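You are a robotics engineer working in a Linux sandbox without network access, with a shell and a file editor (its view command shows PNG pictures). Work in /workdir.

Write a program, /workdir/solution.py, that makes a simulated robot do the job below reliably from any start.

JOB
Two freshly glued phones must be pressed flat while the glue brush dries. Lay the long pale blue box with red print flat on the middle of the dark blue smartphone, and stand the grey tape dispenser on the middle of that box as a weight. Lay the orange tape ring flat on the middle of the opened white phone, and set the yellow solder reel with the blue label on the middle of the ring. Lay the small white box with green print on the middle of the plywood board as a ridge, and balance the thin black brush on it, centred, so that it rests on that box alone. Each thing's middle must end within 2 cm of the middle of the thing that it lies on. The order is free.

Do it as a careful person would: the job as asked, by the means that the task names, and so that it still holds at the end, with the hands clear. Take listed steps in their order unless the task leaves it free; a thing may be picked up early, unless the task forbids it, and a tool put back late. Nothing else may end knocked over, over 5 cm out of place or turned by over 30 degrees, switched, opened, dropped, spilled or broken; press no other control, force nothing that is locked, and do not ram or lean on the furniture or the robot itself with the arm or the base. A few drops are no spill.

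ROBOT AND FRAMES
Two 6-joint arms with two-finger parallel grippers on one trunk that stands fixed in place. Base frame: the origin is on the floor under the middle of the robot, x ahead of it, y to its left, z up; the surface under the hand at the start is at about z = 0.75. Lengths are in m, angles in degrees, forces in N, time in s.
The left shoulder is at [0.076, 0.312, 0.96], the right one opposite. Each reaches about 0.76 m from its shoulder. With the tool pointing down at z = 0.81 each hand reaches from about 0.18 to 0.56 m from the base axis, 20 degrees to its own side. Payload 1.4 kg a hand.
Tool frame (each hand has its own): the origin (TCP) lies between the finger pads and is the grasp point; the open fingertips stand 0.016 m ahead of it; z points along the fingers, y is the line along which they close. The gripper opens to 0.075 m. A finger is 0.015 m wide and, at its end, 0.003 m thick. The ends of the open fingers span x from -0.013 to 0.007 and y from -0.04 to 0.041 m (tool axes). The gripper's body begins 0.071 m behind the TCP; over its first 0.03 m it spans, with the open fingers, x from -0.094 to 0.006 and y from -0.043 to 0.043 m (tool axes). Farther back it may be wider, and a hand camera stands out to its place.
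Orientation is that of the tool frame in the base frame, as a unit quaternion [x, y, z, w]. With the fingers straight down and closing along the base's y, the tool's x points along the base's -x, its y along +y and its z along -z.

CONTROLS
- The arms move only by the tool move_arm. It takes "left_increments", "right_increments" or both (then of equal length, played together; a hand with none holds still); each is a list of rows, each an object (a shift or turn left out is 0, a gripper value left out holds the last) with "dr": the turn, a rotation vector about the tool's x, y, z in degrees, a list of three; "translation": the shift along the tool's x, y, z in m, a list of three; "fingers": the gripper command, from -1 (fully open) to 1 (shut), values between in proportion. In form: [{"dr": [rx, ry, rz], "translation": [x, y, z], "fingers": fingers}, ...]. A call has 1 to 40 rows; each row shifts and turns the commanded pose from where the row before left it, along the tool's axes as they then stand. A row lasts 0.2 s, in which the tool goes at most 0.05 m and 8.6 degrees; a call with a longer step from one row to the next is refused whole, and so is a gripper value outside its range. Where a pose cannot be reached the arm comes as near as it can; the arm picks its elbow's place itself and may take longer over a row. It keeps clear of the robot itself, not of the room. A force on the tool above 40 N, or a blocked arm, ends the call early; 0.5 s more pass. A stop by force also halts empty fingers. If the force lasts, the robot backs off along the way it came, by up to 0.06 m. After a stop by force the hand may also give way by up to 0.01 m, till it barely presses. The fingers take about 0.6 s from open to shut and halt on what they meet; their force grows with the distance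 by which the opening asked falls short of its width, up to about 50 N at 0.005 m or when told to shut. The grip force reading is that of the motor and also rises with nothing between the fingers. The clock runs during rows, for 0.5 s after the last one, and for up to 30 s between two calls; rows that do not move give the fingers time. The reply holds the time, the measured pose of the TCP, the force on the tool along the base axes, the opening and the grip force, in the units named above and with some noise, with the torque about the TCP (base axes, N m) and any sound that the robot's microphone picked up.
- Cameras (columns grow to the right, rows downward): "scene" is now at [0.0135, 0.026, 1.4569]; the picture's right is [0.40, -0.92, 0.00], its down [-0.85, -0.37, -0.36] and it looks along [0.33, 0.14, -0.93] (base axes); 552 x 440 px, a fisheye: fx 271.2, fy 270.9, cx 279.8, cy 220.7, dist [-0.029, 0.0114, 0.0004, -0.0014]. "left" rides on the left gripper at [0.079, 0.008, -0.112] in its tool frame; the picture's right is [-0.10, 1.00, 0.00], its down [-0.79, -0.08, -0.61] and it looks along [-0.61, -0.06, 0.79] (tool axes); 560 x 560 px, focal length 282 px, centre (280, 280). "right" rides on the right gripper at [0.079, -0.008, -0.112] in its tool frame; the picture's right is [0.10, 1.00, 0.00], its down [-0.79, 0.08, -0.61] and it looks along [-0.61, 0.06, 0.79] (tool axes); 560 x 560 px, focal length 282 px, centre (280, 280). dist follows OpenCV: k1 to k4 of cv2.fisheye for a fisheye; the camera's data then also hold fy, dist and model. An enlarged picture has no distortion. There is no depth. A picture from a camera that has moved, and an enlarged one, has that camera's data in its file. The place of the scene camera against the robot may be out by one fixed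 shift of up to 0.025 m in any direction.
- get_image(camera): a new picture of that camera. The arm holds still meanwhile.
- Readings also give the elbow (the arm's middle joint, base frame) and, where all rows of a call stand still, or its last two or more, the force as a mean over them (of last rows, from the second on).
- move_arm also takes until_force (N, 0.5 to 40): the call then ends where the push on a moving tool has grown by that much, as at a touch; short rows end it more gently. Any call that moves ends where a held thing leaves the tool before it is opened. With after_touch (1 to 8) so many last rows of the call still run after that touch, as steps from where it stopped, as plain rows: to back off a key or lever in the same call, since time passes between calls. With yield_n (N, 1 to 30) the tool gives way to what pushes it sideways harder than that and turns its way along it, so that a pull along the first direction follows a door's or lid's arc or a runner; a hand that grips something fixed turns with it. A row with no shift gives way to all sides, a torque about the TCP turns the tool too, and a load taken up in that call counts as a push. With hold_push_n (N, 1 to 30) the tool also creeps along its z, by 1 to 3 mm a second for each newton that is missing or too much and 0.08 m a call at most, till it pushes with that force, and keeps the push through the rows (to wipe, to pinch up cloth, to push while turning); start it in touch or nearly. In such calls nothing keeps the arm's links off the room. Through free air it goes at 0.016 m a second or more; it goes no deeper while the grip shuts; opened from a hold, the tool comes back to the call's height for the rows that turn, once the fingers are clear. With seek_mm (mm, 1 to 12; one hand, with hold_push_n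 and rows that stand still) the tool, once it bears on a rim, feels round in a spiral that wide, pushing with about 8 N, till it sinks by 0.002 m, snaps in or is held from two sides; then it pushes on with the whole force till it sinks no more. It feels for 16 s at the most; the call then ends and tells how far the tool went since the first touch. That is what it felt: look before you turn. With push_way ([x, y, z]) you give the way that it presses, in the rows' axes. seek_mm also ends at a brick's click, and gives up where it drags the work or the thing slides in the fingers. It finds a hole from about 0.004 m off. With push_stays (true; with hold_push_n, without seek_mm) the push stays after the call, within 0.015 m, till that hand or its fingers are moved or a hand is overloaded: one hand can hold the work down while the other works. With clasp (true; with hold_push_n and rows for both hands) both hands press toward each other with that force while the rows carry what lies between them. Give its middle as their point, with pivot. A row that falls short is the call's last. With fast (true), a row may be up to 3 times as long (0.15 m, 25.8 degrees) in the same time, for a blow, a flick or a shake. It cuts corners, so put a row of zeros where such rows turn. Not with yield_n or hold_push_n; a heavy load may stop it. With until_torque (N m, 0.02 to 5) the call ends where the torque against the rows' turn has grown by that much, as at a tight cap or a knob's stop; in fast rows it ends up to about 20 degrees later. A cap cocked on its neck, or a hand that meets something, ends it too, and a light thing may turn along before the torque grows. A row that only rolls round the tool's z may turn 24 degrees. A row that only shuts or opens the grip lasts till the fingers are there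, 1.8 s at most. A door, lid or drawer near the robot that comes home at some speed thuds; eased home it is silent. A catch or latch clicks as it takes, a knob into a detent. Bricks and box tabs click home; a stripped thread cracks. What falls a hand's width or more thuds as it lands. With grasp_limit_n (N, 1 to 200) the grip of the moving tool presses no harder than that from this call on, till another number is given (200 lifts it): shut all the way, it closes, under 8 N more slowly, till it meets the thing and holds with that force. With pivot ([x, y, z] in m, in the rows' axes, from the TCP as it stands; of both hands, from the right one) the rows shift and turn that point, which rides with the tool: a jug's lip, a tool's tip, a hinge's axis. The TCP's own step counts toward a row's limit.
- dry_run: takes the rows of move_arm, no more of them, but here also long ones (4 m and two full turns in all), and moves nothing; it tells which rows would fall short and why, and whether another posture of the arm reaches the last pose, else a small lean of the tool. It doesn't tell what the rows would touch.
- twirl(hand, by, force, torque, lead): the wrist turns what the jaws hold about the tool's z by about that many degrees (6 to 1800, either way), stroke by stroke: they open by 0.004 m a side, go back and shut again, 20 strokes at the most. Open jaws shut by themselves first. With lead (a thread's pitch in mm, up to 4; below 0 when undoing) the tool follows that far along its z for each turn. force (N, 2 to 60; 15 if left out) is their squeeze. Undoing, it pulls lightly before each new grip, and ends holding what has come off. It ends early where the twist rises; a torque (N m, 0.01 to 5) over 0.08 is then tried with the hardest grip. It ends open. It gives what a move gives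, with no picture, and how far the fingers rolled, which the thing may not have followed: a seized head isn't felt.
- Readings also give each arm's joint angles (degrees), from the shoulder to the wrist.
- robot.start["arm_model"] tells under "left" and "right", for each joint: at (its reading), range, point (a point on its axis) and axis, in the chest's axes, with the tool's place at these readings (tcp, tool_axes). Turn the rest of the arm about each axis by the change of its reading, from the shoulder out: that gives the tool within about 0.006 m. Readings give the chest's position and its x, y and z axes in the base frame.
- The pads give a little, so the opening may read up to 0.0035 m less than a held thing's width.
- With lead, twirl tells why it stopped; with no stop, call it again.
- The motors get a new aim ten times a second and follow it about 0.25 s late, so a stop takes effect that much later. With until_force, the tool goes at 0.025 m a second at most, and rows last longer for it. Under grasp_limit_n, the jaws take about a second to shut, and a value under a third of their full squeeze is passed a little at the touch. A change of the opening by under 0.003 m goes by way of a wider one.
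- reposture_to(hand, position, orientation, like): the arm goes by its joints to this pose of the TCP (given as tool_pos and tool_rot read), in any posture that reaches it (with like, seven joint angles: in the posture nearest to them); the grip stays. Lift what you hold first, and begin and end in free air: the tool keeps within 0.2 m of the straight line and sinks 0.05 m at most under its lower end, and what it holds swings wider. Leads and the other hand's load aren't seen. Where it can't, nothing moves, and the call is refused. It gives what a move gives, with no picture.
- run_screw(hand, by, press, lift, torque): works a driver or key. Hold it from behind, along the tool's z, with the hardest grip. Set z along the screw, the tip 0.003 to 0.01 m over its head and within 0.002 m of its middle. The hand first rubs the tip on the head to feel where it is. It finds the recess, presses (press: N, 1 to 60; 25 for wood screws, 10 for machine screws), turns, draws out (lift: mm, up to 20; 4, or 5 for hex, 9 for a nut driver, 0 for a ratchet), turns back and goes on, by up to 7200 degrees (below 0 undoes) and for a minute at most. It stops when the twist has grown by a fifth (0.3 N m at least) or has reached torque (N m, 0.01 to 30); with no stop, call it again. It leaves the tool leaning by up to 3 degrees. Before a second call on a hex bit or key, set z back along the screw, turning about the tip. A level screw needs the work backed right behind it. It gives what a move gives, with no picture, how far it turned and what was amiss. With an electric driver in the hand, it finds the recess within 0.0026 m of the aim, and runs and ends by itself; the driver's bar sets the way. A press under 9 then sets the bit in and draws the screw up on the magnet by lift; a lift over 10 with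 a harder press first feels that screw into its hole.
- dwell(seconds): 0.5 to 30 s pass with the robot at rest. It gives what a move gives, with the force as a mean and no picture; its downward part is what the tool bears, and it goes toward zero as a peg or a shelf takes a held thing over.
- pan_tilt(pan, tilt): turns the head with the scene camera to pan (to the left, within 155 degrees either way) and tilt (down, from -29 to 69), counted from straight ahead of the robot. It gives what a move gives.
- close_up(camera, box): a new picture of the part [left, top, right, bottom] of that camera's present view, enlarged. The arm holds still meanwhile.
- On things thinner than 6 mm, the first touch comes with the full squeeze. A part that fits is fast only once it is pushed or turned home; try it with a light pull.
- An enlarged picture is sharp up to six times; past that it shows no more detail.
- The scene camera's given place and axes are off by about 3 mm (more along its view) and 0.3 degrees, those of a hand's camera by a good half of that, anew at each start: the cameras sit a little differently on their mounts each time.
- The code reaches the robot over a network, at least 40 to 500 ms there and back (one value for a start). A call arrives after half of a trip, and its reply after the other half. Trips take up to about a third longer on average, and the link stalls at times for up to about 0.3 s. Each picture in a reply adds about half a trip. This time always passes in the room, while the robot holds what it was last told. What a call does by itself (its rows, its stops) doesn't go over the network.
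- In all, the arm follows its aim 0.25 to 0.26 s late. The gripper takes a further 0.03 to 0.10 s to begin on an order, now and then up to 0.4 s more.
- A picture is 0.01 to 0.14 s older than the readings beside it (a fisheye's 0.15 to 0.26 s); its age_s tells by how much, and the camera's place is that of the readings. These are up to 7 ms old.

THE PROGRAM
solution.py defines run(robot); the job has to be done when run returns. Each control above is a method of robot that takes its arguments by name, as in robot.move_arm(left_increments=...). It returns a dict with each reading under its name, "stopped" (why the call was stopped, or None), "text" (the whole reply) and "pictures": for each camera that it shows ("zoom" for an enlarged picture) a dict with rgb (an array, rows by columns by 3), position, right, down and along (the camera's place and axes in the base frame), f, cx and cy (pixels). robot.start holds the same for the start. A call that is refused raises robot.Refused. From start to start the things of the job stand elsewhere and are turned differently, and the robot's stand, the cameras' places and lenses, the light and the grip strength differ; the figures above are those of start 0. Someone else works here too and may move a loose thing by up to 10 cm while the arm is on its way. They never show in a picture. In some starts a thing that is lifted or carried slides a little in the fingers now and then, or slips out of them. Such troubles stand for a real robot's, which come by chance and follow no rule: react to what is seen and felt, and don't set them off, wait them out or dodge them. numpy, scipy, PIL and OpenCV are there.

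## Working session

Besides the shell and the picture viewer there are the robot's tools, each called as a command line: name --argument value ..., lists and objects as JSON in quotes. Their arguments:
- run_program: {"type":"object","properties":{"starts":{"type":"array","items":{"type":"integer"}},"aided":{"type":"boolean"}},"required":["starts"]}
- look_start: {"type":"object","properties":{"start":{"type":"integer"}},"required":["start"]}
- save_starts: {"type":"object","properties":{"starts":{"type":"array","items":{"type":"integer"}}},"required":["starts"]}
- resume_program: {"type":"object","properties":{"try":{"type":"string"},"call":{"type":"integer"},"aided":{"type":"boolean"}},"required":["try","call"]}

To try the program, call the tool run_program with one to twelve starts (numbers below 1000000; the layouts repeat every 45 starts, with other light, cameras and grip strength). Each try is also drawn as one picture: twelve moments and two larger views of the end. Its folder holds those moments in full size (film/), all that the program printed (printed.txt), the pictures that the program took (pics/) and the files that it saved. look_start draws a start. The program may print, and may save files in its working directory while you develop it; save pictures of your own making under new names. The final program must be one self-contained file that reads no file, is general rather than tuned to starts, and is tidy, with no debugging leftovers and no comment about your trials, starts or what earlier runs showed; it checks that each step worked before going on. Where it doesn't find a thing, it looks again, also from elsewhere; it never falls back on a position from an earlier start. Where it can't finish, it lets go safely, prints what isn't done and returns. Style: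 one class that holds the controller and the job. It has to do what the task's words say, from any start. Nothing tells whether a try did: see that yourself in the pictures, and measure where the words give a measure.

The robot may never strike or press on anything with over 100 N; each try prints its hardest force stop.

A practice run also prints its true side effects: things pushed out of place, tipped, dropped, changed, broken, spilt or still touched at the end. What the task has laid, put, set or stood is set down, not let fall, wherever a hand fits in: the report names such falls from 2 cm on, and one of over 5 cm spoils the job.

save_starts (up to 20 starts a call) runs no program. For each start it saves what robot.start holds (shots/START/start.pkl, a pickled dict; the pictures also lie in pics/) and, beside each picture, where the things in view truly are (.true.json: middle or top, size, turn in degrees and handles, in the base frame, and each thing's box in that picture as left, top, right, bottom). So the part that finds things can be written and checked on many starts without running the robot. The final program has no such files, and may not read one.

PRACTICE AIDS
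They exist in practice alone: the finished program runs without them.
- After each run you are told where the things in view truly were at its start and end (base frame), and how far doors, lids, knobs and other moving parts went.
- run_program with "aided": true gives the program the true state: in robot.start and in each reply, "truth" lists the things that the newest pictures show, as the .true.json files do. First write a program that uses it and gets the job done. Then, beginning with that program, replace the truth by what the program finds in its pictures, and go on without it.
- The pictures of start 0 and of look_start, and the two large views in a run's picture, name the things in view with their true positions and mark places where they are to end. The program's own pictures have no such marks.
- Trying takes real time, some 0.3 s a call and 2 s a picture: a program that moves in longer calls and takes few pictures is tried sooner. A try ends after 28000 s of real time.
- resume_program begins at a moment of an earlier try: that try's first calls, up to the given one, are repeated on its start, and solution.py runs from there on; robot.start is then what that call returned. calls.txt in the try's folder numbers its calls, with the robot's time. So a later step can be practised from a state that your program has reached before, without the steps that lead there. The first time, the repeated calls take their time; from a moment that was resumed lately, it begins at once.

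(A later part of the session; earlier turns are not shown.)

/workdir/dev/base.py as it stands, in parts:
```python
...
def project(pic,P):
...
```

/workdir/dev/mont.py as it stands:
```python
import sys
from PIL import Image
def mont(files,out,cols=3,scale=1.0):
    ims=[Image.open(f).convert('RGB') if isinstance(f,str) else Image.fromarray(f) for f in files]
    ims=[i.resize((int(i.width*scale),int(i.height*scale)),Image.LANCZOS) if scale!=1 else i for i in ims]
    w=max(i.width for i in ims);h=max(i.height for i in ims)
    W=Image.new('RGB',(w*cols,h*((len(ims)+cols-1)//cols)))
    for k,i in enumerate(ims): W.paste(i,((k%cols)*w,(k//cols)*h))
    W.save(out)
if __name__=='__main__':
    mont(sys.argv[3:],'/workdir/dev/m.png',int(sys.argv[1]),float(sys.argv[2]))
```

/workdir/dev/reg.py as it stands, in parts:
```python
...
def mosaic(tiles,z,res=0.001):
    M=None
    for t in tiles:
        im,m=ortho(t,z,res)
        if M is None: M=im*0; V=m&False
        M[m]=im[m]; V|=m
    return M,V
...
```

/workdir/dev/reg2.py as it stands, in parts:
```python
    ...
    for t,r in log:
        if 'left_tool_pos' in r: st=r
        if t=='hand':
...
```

```bash
cd /workdir; echo $PYTHONPATH; python3 dev/reg2.py | sed 's/array//g;s/np.float64//g'
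```

```text
start 0
left [0.3992, 0.4039, 0.9251] (([ 2.5, -2.1,  0.1]), ([-2.5, -2.1,  0.4]), ([ 4.6, -1.1,  6.5]), 118, 128, (0.21)) 0.55
left [0.415, 0.4042, 0.8692] (([ 2.4, -2.1,  0.1]), ([-2.4, -2.1,  0.4]), ([ 5.5, -1.3,  5.8]), 107, 120, (0.23)) 0.5
left [0.3903, 0.4628, 0.9035] (([ 3. , -1.1, -0.5]), ([-1.9,  2.1,  1.6]), ([3.9, 2.9, 4.1]), 105, 116, (0.62)) 0.56
left [0.4831, 0.2558, 0.9024] (([ 1.9, -3.1, -0.2]), ([-2.9,  1.9,  1. ]), ([ 9.6, -6.3,  7.2]), 163, 168, (0.27)) 0.58
left [0.5103, 0.1358, 0.8611] (([ 1. , -3.1,  0.6]), ([-2.1, -2.5,  0.3]), ([  8.1, -11.4,   7.9]), 130, 148, (0.46)) 0.51
left [0.6758, 0.1147, 0.8334] (([ 0.5, -3.9,  0.9]), ([-1.8, -3.6,  0.3]), ([ 11. , -15.9,  14.9]), 131, 137, (0.41)) 0.41
right [0.4141, -0.364, 0.8814] (([1.3, 1. , 1.9]), ([-1.6,  1. , -1.6]), ([  6.7, -16.5,   2.5]), 166, 173, (0.35)) 0.54
right [0.4315, -0.3641, 0.809] (([1.3, 0.8, 1.8]), ([-1.6,  0.8, -1.5]), ([  6.3, -16.1,   0.7]), 129, 145, (0.26)) 0.41
right [0.498, -0.1526, 0.8804] (([0.4, 1. , 1.4]), ([-1.2, -0.4, -1.2]), ([ 10.4, -18.2,   1.5]), 129, 154, (0.41)) 0.59
right [0.3773, -0.0124, 0.8667] (([-0.4,  0.4,  2. ]), ([-0.3,  0.6, -2. ]), ([  9.5, -19.2,  -7.9]), 94, 156, (1.24)) 0.56
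right [0.5238, -0.119, 0.8633] (([-0.8,  1.2,  2.1]), ([-0.8,  1.4, -2. ]), ([  7.4, -15.1,  -1.8]), 102, 120, (0.65)) 0.5
right [0.5772, -0.2384, 0.8525] (([-0.2,  1.1,  2.2]), ([-1.1,  1.1, -1.9]), ([  8.5, -15.4,  -2.3]), 126, 146, (0.3)) 0.48
start 8
left [0.5353, 0.3558, 0.9368] (([ 0.3,  7.2, -0.2]), ([-0.2,  7.2,  0.2]), ([-12.5,  -5.7, -11.7]), 152, 167, (0.21)) 0.6
left [0.5494, 0.3587, 0.8682] (([ 0.7,  4.2, -0.3]), ([-0.6,  4.2,  0.4]), ([-3.8, -6.1,  0.8]), 156, 168, (0.25)) 0.55
left [0.5349, 0.4207, 0.9108] (([-0.1,  4.1, -0.3]), ([ 3.3,  2. , -1.5]), ([ 0.5, -7.8, -0.2]), 93, 93, (0.33)) 0.55
left [0.442, 0.1995, 0.8938] (([ 2.3,  3.3, -0.3]), ([ 3.2,  2.3, -0.7]), ([-1.9,  1.5,  1. ]), 121, 127, (0.24)) 0.57
left [0.566, 0.0884, 0.8741] (([2.7, 3.7, 0.1]), ([-0.9,  4.5,  0.4]), ([-0.7,  1.3, -4.9]), 164, 177, (0.28)) 0.53
left [0.6516, 0.0915, 0.8315] (([ 2.2,  4. , -0. ]), ([-0.6,  4.5,  0.5]), ([ -1.4,  -2.9, -10.5]), 96, 107, (0.46)) 0.4
right [0.522, -0.3977, 0.8813] (([ 2.5, -0.3, -1.7]), ([-2.2, -0.4,  2.2]), ([ -2.6, -16.7,   2.6]), 135, 147, (0.51)) 0.51
right [0.5354, -0.4008, 0.8099] (([ 2.8, -0.3, -1.6]), ([-2.4, -0.3,  2.1]), ([ -2.5, -17.9,   1.5]), 115, 133, (0.48)) 0.4
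right [0.4566, -0.2903, 0.8748] (([ 1.8,  0.3, -2.3]), ([ 0.1, -1.9,  2.3]), ([ -3.6, -14.9,   1. ]), 131, 141, (0.28)) 0.57
right [0.3866, -0.0772, 0.8775] (([ 1.1,  0.7, -1.3]), ([-1.1, -0.1,  1.5]), ([ -4. , -13.7,  -7.3]), 112, 142, (0.71)) 0.58
right [0.5715, -0.1645, 0.8608] (([ 2. ,  1.2, -0.7]), ([-1.6,  0.7,  1.7]), ([ -2.2, -13.3,   0. ]), 138, 156, (0.32)) 0.5
right [0.6312, -0.2818, 0.8491] (([ 2.4,  0.4, -0.6]), ([-1.7,  0.3,  1.8]), ([ -1.1, -15.8,   0.6]), 145, 158, (0.37)) 0.5
start 13
left [0.389, 0.2895, 0.9287] (([ 2. , -2.3, -2.6]), ([-1.5, -2.2,  2.9]), ([-1.9, -5.5,  9.2]), 167, 172, (0.34)) 0.62
left [0.4066, 0.2904, 0.8714] (([ 2. , -2.4, -2.8]), ([-1.5, -2.3,  3.1]), ([-1.7, -7. ,  7.8]), 141, 148, (0.31)) 0.56
left [0.3753, 0.3529, 0.9011] (([ 3. , -2.7, -2.6]), ([-2.1,  1.2,  4.1]), ([-0.7,  0.5,  6.8]), 101, 111, (0.41)) 0.57
left [0.2774, 0.166, 0.8996] (([ 0.1, -3.7, -2.7]), ([-2.8,  0.1,  3.5]), ([  1. , -13.1,   9.2]), 95, 97, (0.31)) 0.48
left [0.4616, 0.0929, 0.864] (([ 1.4, -3. , -2.3]), ([-1.4, -2.1,  3.2]), ([ -1.2, -16.3,   8.9]), 141, 169, (0.38)) 0.53
left [0.5569, 0.012, 0.8354] (([ 1.6, -3.3, -1.3]), ([-1.5, -2. ,  2.9]), ([ -0.1, -16.3,   8. ]), 114, 122, (0.32)) 0.4
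right [0.4601, -0.3838, 0.8797] (([ 3.4, -0. , -2.2]), ([-2.9, -0.1,  2.7]), ([ -0.2, -23.1,   3.2]), 129, 143, (0.44)) 0.52
right [0.4764, -0.389, 0.8102] (([ 3.4, -0.3, -2.1]), ([-3. , -0.3,  2.7]), ([ -0.3, -23.8,   1.4]), 97, 111, (0.36)) 0.4
right [0.4431, -0.297, 0.8698] (([ 2.3,  0.8, -2.7]), ([-0.4, -2.4,  2.8]), ([ -2.6, -24.2,   0.9]), 131, 140, (0.21)) 0.54
right [0.3001, -0.083, 0.878] (([ 1. ,  1.2, -1.8]), ([-1.2,  0.2,  2.1]), ([ -6. , -20.7,  -7.6]), 109, 142, (0.92)) 0.55
right [0.4676, -0.1685, 0.8579] (([ 2.7,  1.5, -0.7]), ([-2.3,  0.6,  2.1]), ([ -3.1, -19.5,   0.6]), 100, 114, (0.45)) 0.5
right [0.5364, -0.2853, 0.8522] (([ 3.3,  0.5, -0.6]), ([-2.5,  0.4,  2.2]), ([ -0.4, -21.5,   1. ]), 142, 159, (0.39)) 0.5
start 4
left [0.35, 0.3802, 0.9267] (([-0.6, -0.2,  1.5]), ([ 0.3, -0.2, -1.6]), ([-2.2, -0.7,  7.9]), 127, 139, (0.24)) 0.56
left [0.3624, 0.3814, 0.8668] (([-0.7, -0.2,  1.6]), ([ 0.3, -0.2, -1.7]), ([-1.8,  0.2,  6.5]), 119, 122, (0.2)) 0.51
left [0.3354, 0.4381, 0.9028] (([-0.6,  0.5,  1.3]), ([-0. , -0.2, -1.5]), ([0.4, 3.8, 6.9]), 90, 109, (0.73)) 0.53
left [0.4203, 0.285, 0.9003] (([-0.4,  0.5,  1.7]), ([ 0. , -0.4, -1.8]), ([3.3, 2.2, 7.3]), 135, 140, (0.28)) 0.56
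left [0.4621, 0.1836, 0.8638] (([-0.8,  0.4,  1.3]), ([ 0.2,  0.2, -1.6]), ([ 0.6, -1.7,  4.5]), 107, 141, (0.58)) 0.52
left [0.5504, 0.1584, 0.8315] (([-1.1,  0.5,  1. ]), ([ 0.3,  0.2, -1.5]), ([ 2.3, -1.3,  1.7]), 84, 98, (0.33)) 0.4
right [0.3569, -0.3002, 0.8787] (([ 0.7, -0.8, -0.4]), ([-0.6, -0.8,  0.5]), ([ -1. , -16.4,   4.3]), 193, 201, (0.26)) 0.57
right [0.37, -0.2997, 0.8086] (([ 0.9, -0.8, -0.4]), ([-0.9, -0.8,  0.5]), ([ -0.5, -17.1,   3.3]), 144, 147, (0.37)) 0.42
right [0.4508, -0.2073, 0.8788] (([-0. , -0.5, -0.7]), ([0.6, 0. , 0.6]), ([  5. , -14.9,   4.9]), 137, 144, (0.35)) 0.56
right [0.2969, 0.0366, 0.8734] (([-0.3, -1.6, -0.3]), ([ 1.5, -0.6,  0. ]), ([  0.3, -11.2,  -6.8]), 118, 138, (0.98)) 0.51
right [0.4774, -0.0805, 0.8601] (([ 0.1, -0.4, -0.1]), ([ 0.2, -0.4,  0.1]), ([  1.4, -13.1,   2.6]), 103, 126, (0.51)) 0.49
right [0.5296, -0.1912, 0.8473] (([ 0.4, -0.5, -0.1]), ([-0.2, -0.6,  0.2]), ([  2.5, -14.8,   2.9]), 114, 134, (0.31)) 0.48
```

```bash
cd /workdir; python3 - <<'E'
import sys; sys.path.insert(0,'dev')
from mont import mont
from PIL import Image
import numpy as np, glob
def crop(f,box,s=560): 
    im=Image.open(f).convert('RGB').crop(box); k=s/max(im.size); return np.array(im.resize((int(im.width*k),int(im.height*k)),Image.BICUBIC))
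L=sorted(glob.glob('runs/007_start4/pics/0[1-4]*_left.png')); R=sorted(glob.glob('runs/007_start4/pics/0[1-4]*_right.png'))
L8=sorted(glob.glob('runs/007_start8/pics/0[1-4]*_left.png'))
L0=sorted(glob.glob('runs/007_start0/pics/0[1-4]*_left.png'))
mont([crop(L[1],(160,60,420,320)),crop(L[2],(170,50,430,310)),crop(L8[2],(170,50,430,310)),crop(R[1],(180,50,420,290)),crop(R[5],(200,120,360,280)),crop(L[5],(200,120,360,280))],'dev/m.png',3)
E
```

```text
(no output)
```

View /workdir/dev/m.png

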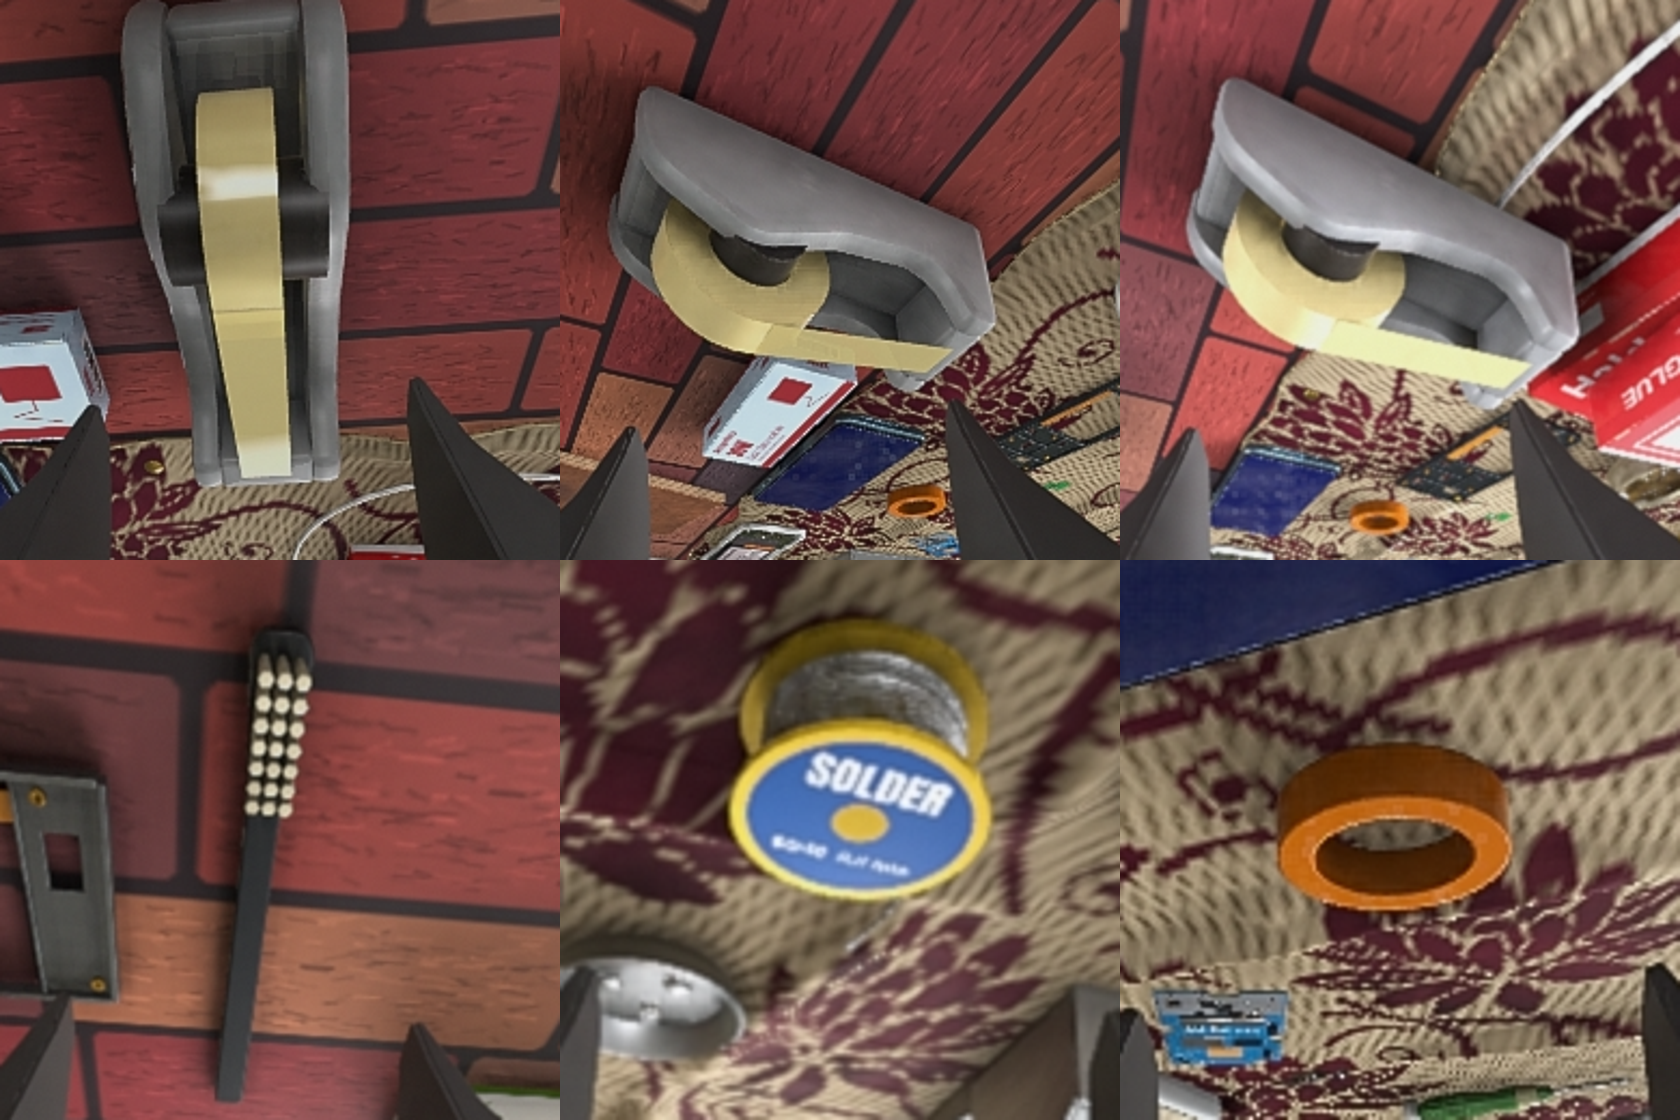

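```bash
cd /workdir; cat dev/base.py > solution.py; cat >> solution.py <<'E'
import pickle
def run(robot):
    log=[]
    def rec(tag,r):
        log.append((tag,r)); return r
    def zoom(tag,P):
        uv=project(scene,P); return rec(tag,robot.close_up(camera='scene',box=[int(v) for v in np.r_[uv.min(0),uv.max(0)+1]]))
    robot.reposture_to(hand='left',position=[0.2,0.55,1.0],orientation=[0,1,0,0])
    robot.reposture_to(hand='right',position=[0.2,-0.55,1.0],orientation=[0,1,0,0])
    rec('pt',robot.pan_tilt(pan=0,tilt=55))
    r=rec('scene',robot.get_image(camera='scene')); scene=r['pictures']['scene']
    for x0,x1 in((0.22,0.5),(0.5,0.86)):
        for y0,y1 in((-0.52,-0.19),(-0.19,0.19),(0.19,0.56)):
            zoom('tile',[[x,y,0.75] for x in(x0,x1) for y in(y0,y1)])
    pickle.dump(log,open('log.pkl','wb'))
E
```

```text
(no output)
```

run_program --starts '[92,96,101,102,106,111,118,120,126,129,130,131]' --aided true

```text
start 92: the program ran to its end; ended at 7 s after 10 calls; force stops 0; side effects: none; picture: runs/008_start92/film.png
truly, at the start (base frame, m): blue cable box middle [0.341, 0.103, 0.762], turned 90.0 degrees; blue smartphone middle [0.56, 0.067, 0.754], turned 180.0 degrees; tape dispenser middle [0.4, 0.314, 0.786], turned -180.0 degrees; heat tape roll middle [0.663, -0.025, 0.756], turned 145.0 degrees; opened white phone middle [0.58, -0.15, 0.753], turned 90.0 degrees; solder reel middle [0.63, -0.281, 0.763], turned 90.0 degrees; small white cable box middle [0.339, -0.362, 0.765], turned 90.0 degrees; plywood work board middle [0.323, -0.117, 0.754], turned -102.0 degrees; black board brush middle [0.437, -0.293, 0.758], turned 180.0 degrees; phone battery middle [0.58, -0.178, 0.754], turned 91.0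 degrees; steel tweezers middle [0.317, -0.49, 0.754], turned 90.0 degrees; tweezers leg middle [0.323, -0.5, 0.754], turned to -0.0 degrees (shut 0.0, open 5.0); pale phone mid-frame middle [0.42, -0.5, 0.753], turned 90.0 degrees
truly, at the end (base frame, m): blue cable box middle [0.341, 0.103, 0.762], turned 90.0 degrees; blue smartphone middle [0.56, 0.067, 0.754], turned 180.0 degrees; tape dispenser middle [0.4, 0.314, 0.786], turned -180.0 degrees; heat tape roll middle [0.663, -0.025, 0.756], turned 145.0 degrees; opened white phone middle [0.58, -0.15, 0.753], turned 90.0 degrees; solder reel middle [0.63, -0.281, 0.763], turned 90.0 degrees; small white cable box middle [0.339, -0.362, 0.765], turned 90.0 degrees; plywood work board middle [0.323, -0.117, 0.754], turned -102.0 degrees; black board brush middle [0.437, -0.293, 0.758], turned 180.0 degrees; steel tweezers middle [0.317, -0.49, 0.754], turned 90.0 degrees; tweezers leg middle [0.323, -0.5, 0.754], turned to -0.0 degrees (shut 0.0, open 5.0); red screwdriver middle [0.4, 0.461, 0.756], turned 90.0 degrees; pale phone mid-frame middle [0.42, -0.5, 0.753], turned 90.0 degrees; white adaptor box middle [0.565, -0.6, 0.78], turned 86.0 degrees
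truly, parts that move: tweezers leg turns from 0 (shut) to 5 (open) degrees: -0 at the start, -0 to -0 on the way, -0 at the end

start 96: the program ran to its end; ended at 6 s after 10 calls; force stops 0; side effects: none; picture: runs/008_start96/film.png
truly, at the start (base frame, m): blue cable box middle [0.403, 0.23, 0.762], turned 90.0 degrees; blue smartphone middle [0.51, 0.067, 0.754], turned 180.0 degrees; tape dispenser middle [0.405, 0.348, 0.786], turned -180.0 degrees; heat tape roll middle [0.73, 0.034, 0.756], turned 0.0 degrees; opened white phone middle [0.53, -0.15, 0.753], turned 90.0 degrees; solder reel middle [0.58, -0.281, 0.763], turned 90.0 degrees; small white cable box middle [0.275, -0.233, 0.765], turned 90.0 degrees; plywood work board middle [0.385, -0.089, 0.754], turned 84.0 degrees; black board brush middle [0.442, -0.368, 0.758], turned 180.0 degrees; phone battery middle [0.53, -0.178, 0.754], turned 91.0 degrees; dark phone mid-frame middle [0.64, 0.195, 0.753], turned 82.0 degrees; tweezers leg middle [0.273, -0.5, 0.754], turned to -0.0 degrees (shut 0.0, open 5.0); steel tweezers middle [0.267, -0.49, 0.754], turned 90.0 degrees; pale phone mid-frame middle [0.37, -0.5, 0.753], turned 90.0 degrees
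truly, at the end (base frame, m): blue cable box middle [0.403, 0.23, 0.762], turned 90.0 degrees; blue smartphone middle [0.51, 0.067, 0.754], turned 180.0 degrees; tape dispenser middle [0.405, 0.348, 0.786], turned -180.0 degrees; heat tape roll middle [0.73, 0.034, 0.756], turned 0.0 degrees; opened white phone middle [0.53, -0.15, 0.753], turned 90.0 degrees; solder reel middle [0.58, -0.281, 0.763], turned 90.0 degrees; small white cable box middle [0.275, -0.233, 0.765], turned 90.0 degrees; plywood work board middle [0.385, -0.089, 0.754], turned 84.0 degrees; black board brush middle [0.442, -0.368, 0.758], turned 180.0 degrees; steel tweezers middle [0.267, -0.49, 0.754], turned 90.0 degrees; tweezers leg middle [0.273, -0.5, 0.754], turned to -0.0 degrees (shut 0.0, open 5.0); pale phone mid-frame middle [0.37, -0.5, 0.753], turned 90.0 degrees; red screwdriver middle [0.35, 0.461, 0.756], turned 90.0 degrees; white adaptor box middle [0.515, -0.6, 0.78], turned 86.0 degrees
truly, parts that move: tweezers leg turns from 0 (shut) to 5 (open) degrees: -0 at the start, -0 to -0 on the way, -0 at the end

start 101: the program ran to its end; ended at 6 s after 10 calls; force stops 0; side effects: none; picture: runs/008_start101/film.png
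truly, at the start (base frame, m): blue cable box middle [0.425, 0.273, 0.762], turned 90.0 degrees; blue smartphone middle [0.51, 0.168, 0.754], turned -180.0 degrees; tape dispenser middle [0.405, 0.452, 0.786], turned -180.0 degrees; heat tape roll middle [0.616, 0.083, 0.756], turned -38.0 degrees; opened white phone middle [0.53, -0.05, 0.753], turned 90.0 degrees; solder reel middle [0.58, -0.181, 0.763], turned 90.0 degrees; small white cable box middle [0.372, -0.142, 0.765], turned 90.0 degrees; plywood work board middle [0.315, 0.094, 0.754], turned 172.0 degrees; black board brush middle [0.389, -0.255, 0.758], turned -180.0 degrees; phone battery middle [0.53, -0.078, 0.754], turned 92.0 degrees; dark phone mid-frame middle [0.64, 0.295, 0.753], turned 82.0 degrees; red screwdriver middle [0.35, 0.561, 0.756], turned 90.0 degrees; steel tweezers middle [0.267, -0.39, 0.754], turned 90.0 degrees; tweezers leg middle [0.273, -0.4, 0.754], turned to -0.0 degrees (shut 0.0, open 5.0); small green sensor board middle [0.72, 0.21, 0.75], turned 90.0 degrees; pale phone mid-frame middle [0.37, -0.4, 0.753], turned 90.0 degrees
truly, at the end (base frame, m): blue cable box middle [0.425, 0.273, 0.762], turned 90.0 degrees; blue smartphone middle [0.51, 0.168, 0.754], turned -180.0 degrees; tape dispenser middle [0.405, 0.452, 0.786], turned -180.0 degrees; heat tape roll middle [0.616, 0.083, 0.756], turned -38.0 degrees; opened white phone middle [0.53, -0.05, 0.753], turned 90.0 degrees; solder reel middle [0.58, -0.181, 0.763], turned 90.0 degrees; small white cable box middle [0.372, -0.142, 0.765], turned 90.0 degrees; plywood work board middle [0.315, 0.094, 0.754], turned 172.0 degrees; black board brush middle [0.389, -0.255, 0.758], turned -180.0 degrees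; steel tweezers middle [0.267, -0.39, 0.754], turned 90.0 degrees; tweezers leg middle [0.273, -0.4, 0.754], turned to -0.0 degrees (shut 0.0, open 5.0); red screwdriver middle [0.35, 0.561, 0.756], turned 90.0 degrees; pale phone mid-frame middle [0.37, -0.4, 0.753], turned 90.0 degrees; white adaptor box middle [0.515, -0.5, 0.78], turned 86.0 degrees; white tool cup middle [0.625, -0.498, 0.803], turned 160.0 degrees
truly, parts that move: tweezers leg turns from 0 (shut) to 5 (open) degrees: -0 at the start, -0 to -0 on the way, -0 at the end

start 102: the program ran to its end; ended at 6 s after 10 calls; force stops 1, the hardest at 40 N; side effects: none; picture: runs/008_start102/film.png
truly, at the start (base frame, m): blue cable box middle [0.411, 0.391, 0.762], turned 90.0 degrees; blue smartphone middle [0.56, 0.168, 0.754], turned -180.0 degrees; tape dispenser middle [0.571, 0.362, 0.788], turned 180.0 degrees; heat tape roll middle [0.658, 0.096, 0.756], turned -147.0 degrees; opened white phone middle [0.58, -0.05, 0.753], turned 90.0 degrees; solder reel middle [0.63, -0.181, 0.763], turned 90.0 degrees; small white cable box middle [0.412, -0.159, 0.765], turned 90.0 degrees; plywood work board middle [0.45, 0.05, 0.754], turned 90.0 degrees; black board brush middle [0.412, -0.289, 0.758], turned -180.0 degrees; phone battery middle [0.58, -0.078, 0.754], turned 92.0 degrees; red screwdriver middle [0.4, 0.561, 0.756], turned 90.0 degrees; dark phone mid-frame middle [0.69, 0.295, 0.753], turned 82.0 degrees; tweezers leg middle [0.323, -0.4, 0.754], turned to -0.0 degrees (shut 0.0, open 5.0); pale phone mid-frame middle [0.42, -0.4, 0.753], turned 90.0 degrees; red glue box middle [0.675, 0.51, 0.81], turned 95.0 degrees; red tool kit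 box middle [0.69, 0.502, 0.771], turned 84.0 degrees
truly, at the end (base frame, m): blue cable box middle [0.411, 0.391, 0.762], turned 90.0 degrees; blue smartphone middle [0.56, 0.168, 0.754], turned -180.0 degrees; tape dispenser middle [0.571, 0.362, 0.788], turned 180.0 degrees; heat tape roll middle [0.658, 0.096, 0.756], turned -147.0 degrees; opened white phone middle [0.58, -0.05, 0.753], turned 90.0 degrees; solder reel middle [0.63, -0.181, 0.763], turned 90.0 degrees; small white cable box middle [0.412, -0.159, 0.765], turned 90.0 degrees; plywood work board middle [0.45, 0.05, 0.754], turned 90.0 degrees; black board brush middle [0.412, -0.289, 0.758], turned -180.0 degrees; steel tweezers middle [0.317, -0.39, 0.754], turned 90.0 degrees; tweezers leg middle [0.323, -0.4, 0.754], turned to -0.0 degrees (shut 0.0, open 5.0); red screwdriver middle [0.4, 0.561, 0.756], turned 90.0 degrees; pale phone mid-frame middle [0.42, -0.4, 0.753], turned 90.0 degrees; white adaptor box middle [0.565, -0.5, 0.78], turned 86.0 degrees
truly, parts that move: tweezers leg turns from 0 (shut) to 5 (open) degrees: -0 at the start, -0 to -0 on the way, -0 at the end

start 106: the program ran to its end; ended at 8 s after 10 calls; force stops 0; side effects: none; picture: runs/008_start106/film.png
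truly, at the start (base frame, m): blue cable box middle [0.266, 0.284, 0.762], turned 90.0 degrees; blue smartphone middle [0.51, 0.168, 0.754], turned -180.0 degrees; tape dispenser middle [0.473, 0.444, 0.791], turned 180.0 degrees; heat tape roll middle [0.731, 0.112, 0.756], turned 76.0 degrees; opened white phone middle [0.53, -0.05, 0.753], turned 90.0 degrees; solder reel middle [0.58, -0.181, 0.763], turned 90.0 degrees; small white cable box middle [0.272, -0.172, 0.765], turned 90.0 degrees; plywood work board middle [0.3, 0.054, 0.754], turned 130.0 degrees; black board brush middle [0.327, -0.288, 0.758], turned -180.0 degrees; phone battery middle [0.53, -0.078, 0.754], turned 92.0 degrees; red screwdriver middle [0.35, 0.561, 0.756], turned 90.0 degrees; dark phone mid-frame middle [0.64, 0.295, 0.753], turned 82.0 degrees; tweezers leg middle [0.273, -0.4, 0.754], turned to -0.0 degrees (shut 0.0, open 5.0); steel tweezers middle [0.267, -0.39, 0.754], turned 90.0 degrees; pale phone mid-frame middle [0.37, -0.4, 0.753], turned 90.0 degrees; red glue box middle [0.625, 0.51, 0.81], turned 95.0 degrees
truly, at the end (base frame, m): blue cable box middle [0.266, 0.284, 0.762], turned 90.0 degrees; blue smartphone middle [0.51, 0.168, 0.754], turned -180.0 degrees; tape dispenser middle [0.473, 0.444, 0.791], turned 180.0 degrees; heat tape roll middle [0.731, 0.112, 0.756], turned 76.0 degrees; opened white phone middle [0.53, -0.05, 0.753], turned 90.0 degrees; solder reel middle [0.58, -0.181, 0.763], turned 90.0 degrees; small white cable box middle [0.272, -0.172, 0.765], turned 90.0 degrees; plywood work board middle [0.3, 0.054, 0.754], turned 130.0 degrees; black board brush middle [0.327, -0.288, 0.758], turned -180.0 degrees; steel tweezers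 middle [0.267, -0.39, 0.754], turned 90.0 degrees; tweezers leg middle [0.273, -0.4, 0.754], turned to -0.0 degrees (shut 0.0, open 5.0); red screwdriver middle [0.35, 0.561, 0.756], turned 90.0 degrees; pale phone mid-frame middle [0.37, -0.4, 0.753], turned 90.0 degrees; white adaptor box middle [0.515, -0.5, 0.78], turned 86.0 degrees; white tool cup middle [0.625, -0.498, 0.803], turned 160.0 degrees
truly, parts that move: tweezers leg turns from 0 (shut) to 5 (open) degrees: -0 at the start, -0 to -0 on the way, -0 at the end

start 111: the program ran to its end; ended at 8 s after 10 calls; force stops 0; side effects: none; picture: runs/008_start111/film.png
truly, at the start (base frame, m): blue cable box middle [0.456, 0.278, 0.762], turned 90.0 degrees; blue smartphone middle [0.56, 0.117, 0.754], turned 180.0 degrees; tape dispenser middle [0.452, 0.392, 0.786], turned -180.0 degrees; heat tape roll middle [0.674, 0.116, 0.756], turned -94.0 degrees; opened white phone middle [0.58, -0.1, 0.753], turned 90.0 degrees; solder reel middle [0.63, -0.231, 0.763], turned 90.0 degrees; small white cable box middle [0.408, -0.195, 0.765], turned 90.0 degrees; plywood work board middle [0.383, -0.063, 0.754], turned 1.0 degrees; black board brush middle [0.476, -0.349, 0.758], turned 180.0 degrees; phone battery middle [0.58, -0.128, 0.754], turned 91.0 degrees; red screwdriver middle [0.4, 0.511, 0.756], turned 90.0 degrees; dark phone mid-frame middle [0.69, 0.245, 0.753], turned 82.0 degrees; tweezers leg middle [0.323, -0.45, 0.754], turned to -0.0 degrees (shut 0.0, open 5.0); steel tweezers middle [0.317, -0.44, 0.754], turned 90.0 degrees; pale phone mid-frame middle [0.42, -0.45, 0.753], turned 90.0 degrees
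truly, at the end (base frame, m): blue cable box middle [0.456, 0.278, 0.762], turned 90.0 degrees; blue smartphone middle [0.56, 0.117, 0.754], turned 180.0 degrees; tape dispenser middle [0.452, 0.392, 0.786], turned -180.0 degrees; heat tape roll middle [0.674, 0.116, 0.756], turned -94.0 degrees; opened white phone middle [0.58, -0.1, 0.753], turned 90.0 degrees; solder reel middle [0.63, -0.231, 0.763], turned 90.0 degrees; small white cable box middle [0.408, -0.195, 0.765], turned 90.0 degrees; plywood work board middle [0.383, -0.063, 0.754], turned 1.0 degrees; black board brush middle [0.476, -0.349, 0.758], turned 180.0 degrees; steel tweezers middle [0.317, -0.44, 0.754], turned 90.0 degrees; tweezers leg middle [0.323, -0.45, 0.754], turned to -0.0 degrees (shut 0.0, open 5.0); red screwdriver middle [0.4, 0.511, 0.756], turned 90.0 degrees; pale phone mid-frame middle [0.42, -0.45, 0.753], turned 90.0 degrees; white adaptor box middle [0.565, -0.55, 0.78], turned 86.0 degrees
truly, parts that move: tweezers leg turns from 0 (shut) to 5 (open) degrees: -0 at the start, -0 to -0 on the way, -0 at the end

start 118: the program ran to its end; ended at 9 s after 10 calls; force stops 0; side effects: none; picture: runs/008_start118/film.png
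truly, at the start (base frame, m): blue cable box middle [0.329, 0.148, 0.762], turned 90.0 degrees; blue smartphone middle [0.51, 0.067, 0.754], turned 180.0 degrees; tape dispenser middle [0.478, 0.352, 0.792], turned -180.0 degrees; heat tape roll middle [0.604, -0.019, 0.756], turned -107.0 degrees; opened white phone middle [0.53, -0.15, 0.753], turned 90.0 degrees; solder reel middle [0.58, -0.281, 0.763], turned 90.0 degrees; small white cable box middle [0.355, -0.289, 0.765], turned 90.0 degrees; plywood work board middle [0.321, -0.08, 0.754], turned -142.0 degrees; black board brush middle [0.435, -0.376, 0.758], turned 180.0 degrees; phone battery middle [0.53, -0.178, 0.754], turned 91.0 degrees; tweezers leg middle [0.273, -0.5, 0.754], turned to -0.0 degrees (shut 0.0, open 5.0); steel tweezers middle [0.267, -0.49, 0.754], turned 90.0 degrees; red screwdriver middle [0.35, 0.461, 0.756], turned 90.0 degrees; pale phone mid-frame middle [0.37, -0.5, 0.753], turned 90.0 degrees
truly, at the end (base frame, m): blue cable box middle [0.329, 0.148, 0.762], turned 90.0 degrees; blue smartphone middle [0.51, 0.067, 0.754], turned 180.0 degrees; tape dispenser middle [0.478, 0.352, 0.792], turned -180.0 degrees; heat tape roll middle [0.604, -0.019, 0.756], turned -107.0 degrees; opened white phone middle [0.53, -0.15, 0.753], turned 90.0 degrees; solder reel middle [0.58, -0.281, 0.763], turned 90.0 degrees; small white cable box middle [0.355, -0.289, 0.765], turned 90.0 degrees; plywood work board middle [0.321, -0.08, 0.754], turned -142.0 degrees; black board brush middle [0.435, -0.376, 0.758], turned 180.0 degrees; steel tweezers middle [0.267, -0.49, 0.754], turned 90.0 degrees; tweezers leg middle [0.273, -0.5, 0.754], turned to -0.0 degrees (shut 0.0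, open 5.0); pale phone mid-frame middle [0.37, -0.5, 0.753], turned 90.0 degrees; red screwdriver middle [0.35, 0.461, 0.756], turned 90.0 degrees; white adaptor box middle [0.515, -0.6, 0.78], turned 86.0 degrees
truly, parts that move: tweezers leg turns from 0 (shut) to 5 (open) degrees: -0 at the start, -0 to -0 on the way, -0 at the end

start 120: the program ran to its end; ended at 9 s after 10 calls; force stops 0; side effects: none; picture: runs/008_start120/film.png
truly, at the start (base frame, m): blue cable box middle [0.369, 0.361, 0.762], turned 90.0 degrees; blue smartphone middle [0.56, 0.168, 0.754], turned -180.0 degrees; tape dispenser middle [0.447, 0.451, 0.786], turned 180.0 degrees; heat tape roll middle [0.676, 0.182, 0.756], turned -175.0 degrees; opened white phone middle [0.58, -0.05, 0.753], turned 90.0 degrees; solder reel middle [0.63, -0.181, 0.763], turned 90.0 degrees; small white cable box middle [0.341, -0.088, 0.765], turned 90.0 degrees; plywood work board middle [0.45, 0.05, 0.754], turned 90.0 degrees; black board brush middle [0.487, -0.221, 0.758], turned -180.0 degrees; phone battery middle [0.58, -0.078, 0.754], turned 92.0 degrees; red screwdriver middle [0.4, 0.561, 0.756], turned 90.0 degrees; steel tweezers middle [0.317, -0.39, 0.754], turned 90.0 degrees; tweezers leg middle [0.323, -0.4, 0.754], turned to -0.0 degrees (shut 0.0, open 5.0); dark phone mid-frame middle [0.69, 0.295, 0.753], turned 82.0 degrees; pale phone mid-frame middle [0.42, -0.4, 0.753], turned 90.0 degrees
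truly, at the end (base frame, m): blue cable box middle [0.369, 0.361, 0.762], turned 90.0 degrees; blue smartphone middle [0.56, 0.168, 0.754], turned -180.0 degrees; tape dispenser middle [0.447, 0.451, 0.786], turned 180.0 degrees; heat tape roll middle [0.676, 0.182, 0.756], turned -175.0 degrees; opened white phone middle [0.58, -0.05, 0.753], turned 90.0 degrees; solder reel middle [0.63, -0.181, 0.763], turned 90.0 degrees; small white cable box middle [0.341, -0.088, 0.765], turned 90.0 degrees; plywood work board middle [0.45, 0.05, 0.754], turned 90.0 degrees; black board brush middle [0.487, -0.221, 0.758], turned -180.0 degrees; steel tweezers middle [0.317, -0.39, 0.754], turned 90.0 degrees; tweezers leg middle [0.323, -0.4, 0.754], turned to -0.0 degrees (shut 0.0, open 5.0); red screwdriver middle [0.4, 0.561, 0.756], turned 90.0 degrees; pale phone mid-frame middle [0.42, -0.4, 0.753], turned 90.0 degrees; white adaptor box middle [0.565, -0.5, 0.78], turned 86.0 degrees
truly, parts that move: tweezers leg turns from 0 (shut) to 5 (open) degrees: -0 at the start, -0 to -0 on the way, -0 at the end

start 126: the program ran to its end; ended at 5 s after 10 calls; force stops 0; side effects: none; picture: runs/008_start126/film.png
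truly, at the start (base frame, m): blue cable box middle [0.436, 0.234, 0.762], turned 90.0 degrees; blue smartphone middle [0.56, 0.067, 0.754], turned 180.0 degrees; tape dispenser middle [0.562, 0.229, 0.786], turned -180.0 degrees; heat tape roll middle [0.663, 0.034, 0.756], turned -163.0 degrees; opened white phone middle [0.58, -0.15, 0.753], turned 90.0 degrees; solder reel middle [0.63, -0.281, 0.763], turned 90.0 degrees; small white cable box middle [0.394, -0.297, 0.765], turned 90.0 degrees; plywood work board middle [0.332, -0.011, 0.754], turned 86.0 degrees; black board brush middle [0.489, -0.402, 0.758], turned 180.0 degrees; red screwdriver middle [0.4, 0.461, 0.756], turned 90.0 degrees; phone battery middle [0.58, -0.178, 0.754], turned 91.0 degrees; steel tweezers middle [0.317, -0.49, 0.754], turned 90.0 degrees; tweezers leg middle [0.323, -0.5, 0.754], turned to -0.0 degrees (shut 0.0, open 5.0); red glue box middle [0.675, 0.41, 0.81], turned 95.0 degrees; pale phone mid-frame middle [0.42, -0.5, 0.753], turned 90.0 degrees
truly, at the end (base frame, m): blue cable box middle [0.436, 0.234, 0.762], turned 90.0 degrees; blue smartphone middle [0.56, 0.067, 0.754], turned 180.0 degrees; tape dispenser middle [0.562, 0.229, 0.786], turned -180.0 degrees; heat tape roll middle [0.663, 0.034, 0.756], turned -163.0 degrees; opened white phone middle [0.58, -0.15, 0.753], turned 90.0 degrees; solder reel middle [0.63, -0.281, 0.763], turned 90.0 degrees; small white cable box middle [0.394, -0.297, 0.765], turned 90.0 degrees; plywood work board middle [0.332, -0.011, 0.754], turned 86.0 degrees; black board brush middle [0.489, -0.402, 0.758], turned 180.0 degrees; steel tweezers middle [0.317, -0.49, 0.754], turned 90.0 degrees; tweezers leg middle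 [0.323, -0.5, 0.754], turned to -0.0 degrees (shut 0.0, open 5.0); pale phone mid-frame middle [0.42, -0.5, 0.753], turned 90.0 degrees; red screwdriver middle [0.4, 0.461, 0.756], turned 90.0 degrees; white adaptor box middle [0.565, -0.6, 0.78], turned 86.0 degrees
truly, parts that move: tweezers leg turns from 0 (shut) to 5 (open) degrees: -0 at the start, -0 to -0 on the way, -0 at the end

start 129: the program ran to its end; ended at 7 s after 10 calls; force stops 0; side effects: none; picture: runs/008_start129/film.png
truly, at the start (base frame, m): blue cable box middle [0.402, 0.286, 0.762], turned 90.0 degrees; blue smartphone middle [0.61, 0.117, 0.754], turned 180.0 degrees; tape dispenser middle [0.582, 0.332, 0.787], turned 180.0 degrees; heat tape roll middle [0.716, 0.049, 0.756], turned 82.0 degrees; opened white phone middle [0.63, -0.1, 0.753], turned 90.0 degrees; solder reel middle [0.68, -0.231, 0.763], turned 90.0 degrees; small white cable box middle [0.56, -0.227, 0.765], turned 90.0 degrees; plywood work board middle [0.43, 0.031, 0.754], turned -91.0 degrees; black board brush middle [0.478, -0.304, 0.758], turned 180.0 degrees; red screwdriver middle [0.45, 0.511, 0.756], turned 90.0 degrees; red glue box middle [0.725, 0.46, 0.81], turned 95.0 degrees
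truly, at the end (base frame, m): blue cable box middle [0.402, 0.286, 0.762], turned 90.0 degrees; blue smartphone middle [0.61, 0.117, 0.754], turned 180.0 degrees; tape dispenser middle [0.582, 0.332, 0.787], turned 180.0 degrees; heat tape roll middle [0.716, 0.049, 0.756], turned 82.0 degrees; opened white phone middle [0.63, -0.1, 0.753], turned 90.0 degrees; solder reel middle [0.68, -0.231, 0.763], turned 90.0 degrees; small white cable box middle [0.56, -0.227, 0.765], turned 90.0 degrees; plywood work board middle [0.43, 0.031, 0.754], turned -91.0 degrees; black board brush middle [0.478, -0.304, 0.758], turned 180.0 degrees; steel tweezers middle [0.367, -0.44, 0.754], turned 90.0 degrees; tweezers leg middle [0.373, -0.45, 0.754], turned to -0.0 degrees (shut 0.0, open 5.0); red screwdriver middle [0.45, 0.511, 0.756], turned 90.0 degrees; pale phone mid-frame middle [0.47, -0.45, 0.753], turned 90.0 degrees
truly, parts that move: tweezers leg turns from 0 (shut) to 5 (open) degrees: -0 at the start, -0 to -0 on the way, -0 at the end

start 130: the program ran to its end; ended at 8 s after 10 calls; force stops 0; side effects: none; picture: runs/008_start130/film.png
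truly, at the start (base frame, m): blue cable box middle [0.401, 0.076, 0.762], turned 90.0 degrees; blue smartphone middle [0.61, 0.067, 0.754], turned 180.0 degrees; tape dispenser middle [0.531, 0.296, 0.788], turned 180.0 degrees; heat tape roll middle [0.7, -0.101, 0.756], turned 176.0 degrees; opened white phone middle [0.63, -0.15, 0.753], turned 90.0 degrees; solder reel middle [0.68, -0.281, 0.763], turned 90.0 degrees; small white cable box middle [0.488, -0.248, 0.765], turned 90.0 degrees; plywood work board middle [0.5, -0.05, 0.754], turned 90.0 degrees; black board brush middle [0.474, -0.349, 0.758], turned 180.0 degrees; phone battery middle [0.63, -0.178, 0.754], turned 91.0 degrees; steel tweezers middle [0.367, -0.49, 0.754], turned 90.0 degrees; tweezers leg middle [0.373, -0.5, 0.754], turned to -0.0 degrees (shut 0.0, open 5.0); pale phone mid-frame middle [0.47, -0.5, 0.753], turned 90.0 degrees; red screwdriver middle [0.45, 0.461, 0.756], turned 90.0 degrees
truly, at the end (base frame, m): blue cable box middle [0.401, 0.076, 0.762], turned 90.0 degrees; blue smartphone middle [0.61, 0.067, 0.754], turned 180.0 degrees; tape dispenser middle [0.531, 0.296, 0.788], turned 180.0 degrees; heat tape roll middle [0.7, -0.101, 0.756], turned 176.0 degrees; opened white phone middle [0.63, -0.15, 0.753], turned 90.0 degrees; solder reel middle [0.68, -0.281, 0.763], turned 90.0 degrees; small white cable box middle [0.488, -0.248, 0.765], turned 90.0 degrees; plywood work board middle [0.5, -0.05, 0.754], turned 90.0 degrees; black board brush middle [0.474, -0.349, 0.758], turned 180.0 degrees; steel tweezers middle [0.367, -0.49, 0.754], turned 90.0 degrees; tweezers leg middle [0.373, -0.5, 0.754], turned to -0.0 degrees (shut 0.0, open 5.0); red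 screwdriver middle [0.45, 0.461, 0.756], turned 90.0 degrees; pale phone mid-frame middle [0.47, -0.5, 0.753], turned 90.0 degrees
truly, parts that move: tweezers leg turns from 0 (shut) to 5 (open) degrees: -0 at the start, -0 to -0 on the way, -0 at the end

start 131: the program ran to its end; ended at 6 s after 10 calls; force stops 0; side effects: none; picture: runs/008_start131/film.png
truly, at the start (base frame, m): blue cable box middle [0.38, 0.227, 0.762], turned 90.0 degrees; blue smartphone middle [0.61, 0.168, 0.754], turned -180.0 degrees; tape dispenser middle [0.557, 0.327, 0.786], turned -180.0 degrees; heat tape roll middle [0.697, -0.022, 0.756], turned -7.0 degrees; opened white phone middle [0.63, -0.05, 0.753], turned 90.0 degrees; solder reel middle [0.68, -0.181, 0.763], turned 90.0 degrees; small white cable box middle [0.487, -0.199, 0.765], turned 90.0 degrees; plywood work board middle [0.5, 0.05, 0.754], turned 90.0 degrees; black board brush middle [0.456, -0.277, 0.758], turned -180.0 degrees; steel tweezers middle [0.367, -0.39, 0.754], turned 90.0 degrees; tweezers leg middle [0.373, -0.4, 0.754], turned to -0.0 degrees (shut 0.0, open 5.0); pale phone mid-frame middle [0.47, -0.4, 0.753], turned 90.0 degrees; phone battery middle [0.63, -0.078, 0.754], turned 92.0 degrees
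truly, at the end (base frame, m): blue cable box middle [0.38, 0.227, 0.762], turned 90.0 degrees; blue smartphone middle [0.61, 0.168, 0.754], turned -180.0 degrees; tape dispenser middle [0.557, 0.327, 0.786], turned -180.0 degrees; heat tape roll middle [0.697, -0.022, 0.756], turned -7.0 degrees; opened white phone middle [0.63, -0.05, 0.753], turned 90.0 degrees; solder reel middle [0.68, -0.181, 0.763], turned 90.0 degrees; small white cable box middle [0.487, -0.199, 0.765], turned 90.0 degrees; plywood work board middle [0.5, 0.05, 0.754], turned 90.0 degrees; black board brush middle [0.456, -0.277, 0.758], turned -180.0 degrees; steel tweezers middle [0.367, -0.39, 0.754], turned 90.0 degrees; tweezers leg middle [0.373, -0.4, 0.754], turned to -0.0 degrees (shut 0.0, open 5.0); red screwdriver middle [0.45, 0.561, 0.756], turned 90.0 degrees; pale phone mid-frame middle [0.47, -0.4, 0.753], turned 90.0 degrees; white adaptor box middle [0.615, -0.5, 0.78], turned 86.0 degrees
truly, parts that move: tweezers leg turns from 0 (shut) to 5 (open) degrees: -0 at the start, -0 to -0 on the way, -0 at the end
```

```bash
cd /workdir; cat runs/008_start102/calls.txt | head -3; python3 - <<'E'
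import sys; sys.path.insert(0,'dev')
from reg import *
from mont import mont
import glob
log=pickle.load(open('runs/008_start102/log.pkl','rb'))
print({k:v for k,v in log[0][1].items() if 'tool_pos' in k or 'joint' in k})
d=pickle.load(open('shots/12/start.pkl','rb'))
ims=[]
for f in sorted(glob.glob('runs/008_start*/log.pkl')):
    log=pickle.load(open(f,'rb'))
    tiles=[r['pictures']['zoom'] for t,r in log if t=='tile']
    im=mosaic(tiles,0.75)[0][60:760]; cv2.putText(im,f[14:17],(10,40),0,1.5,(255,255,0),3); ims.append(im)
mont(ims,'dev/m.png',3,0.52)
mont(sorted(glob.glob('runs/008_start102/film/*.png'))[:12:3],'dev/m2.png',4,0.6)
E
```

```text
1 1.5 s reposture_to
2 3.3 s reposture_to
3 4.6 s pan_tilt
{'left_tool_pos': [0.1995, 0.5505, 0.9956], 'left_joint angles': [-53.3, 9.1, 0.0, 91.4, 80.3, 90.8, -53.5], 'right_tool_pos': [0.2637, -0.5169, 0.9912], 'right_joint angles': [-40.4, 11.3, 0.0, 89.6, 77.9, 91.5, -41.1]}
```

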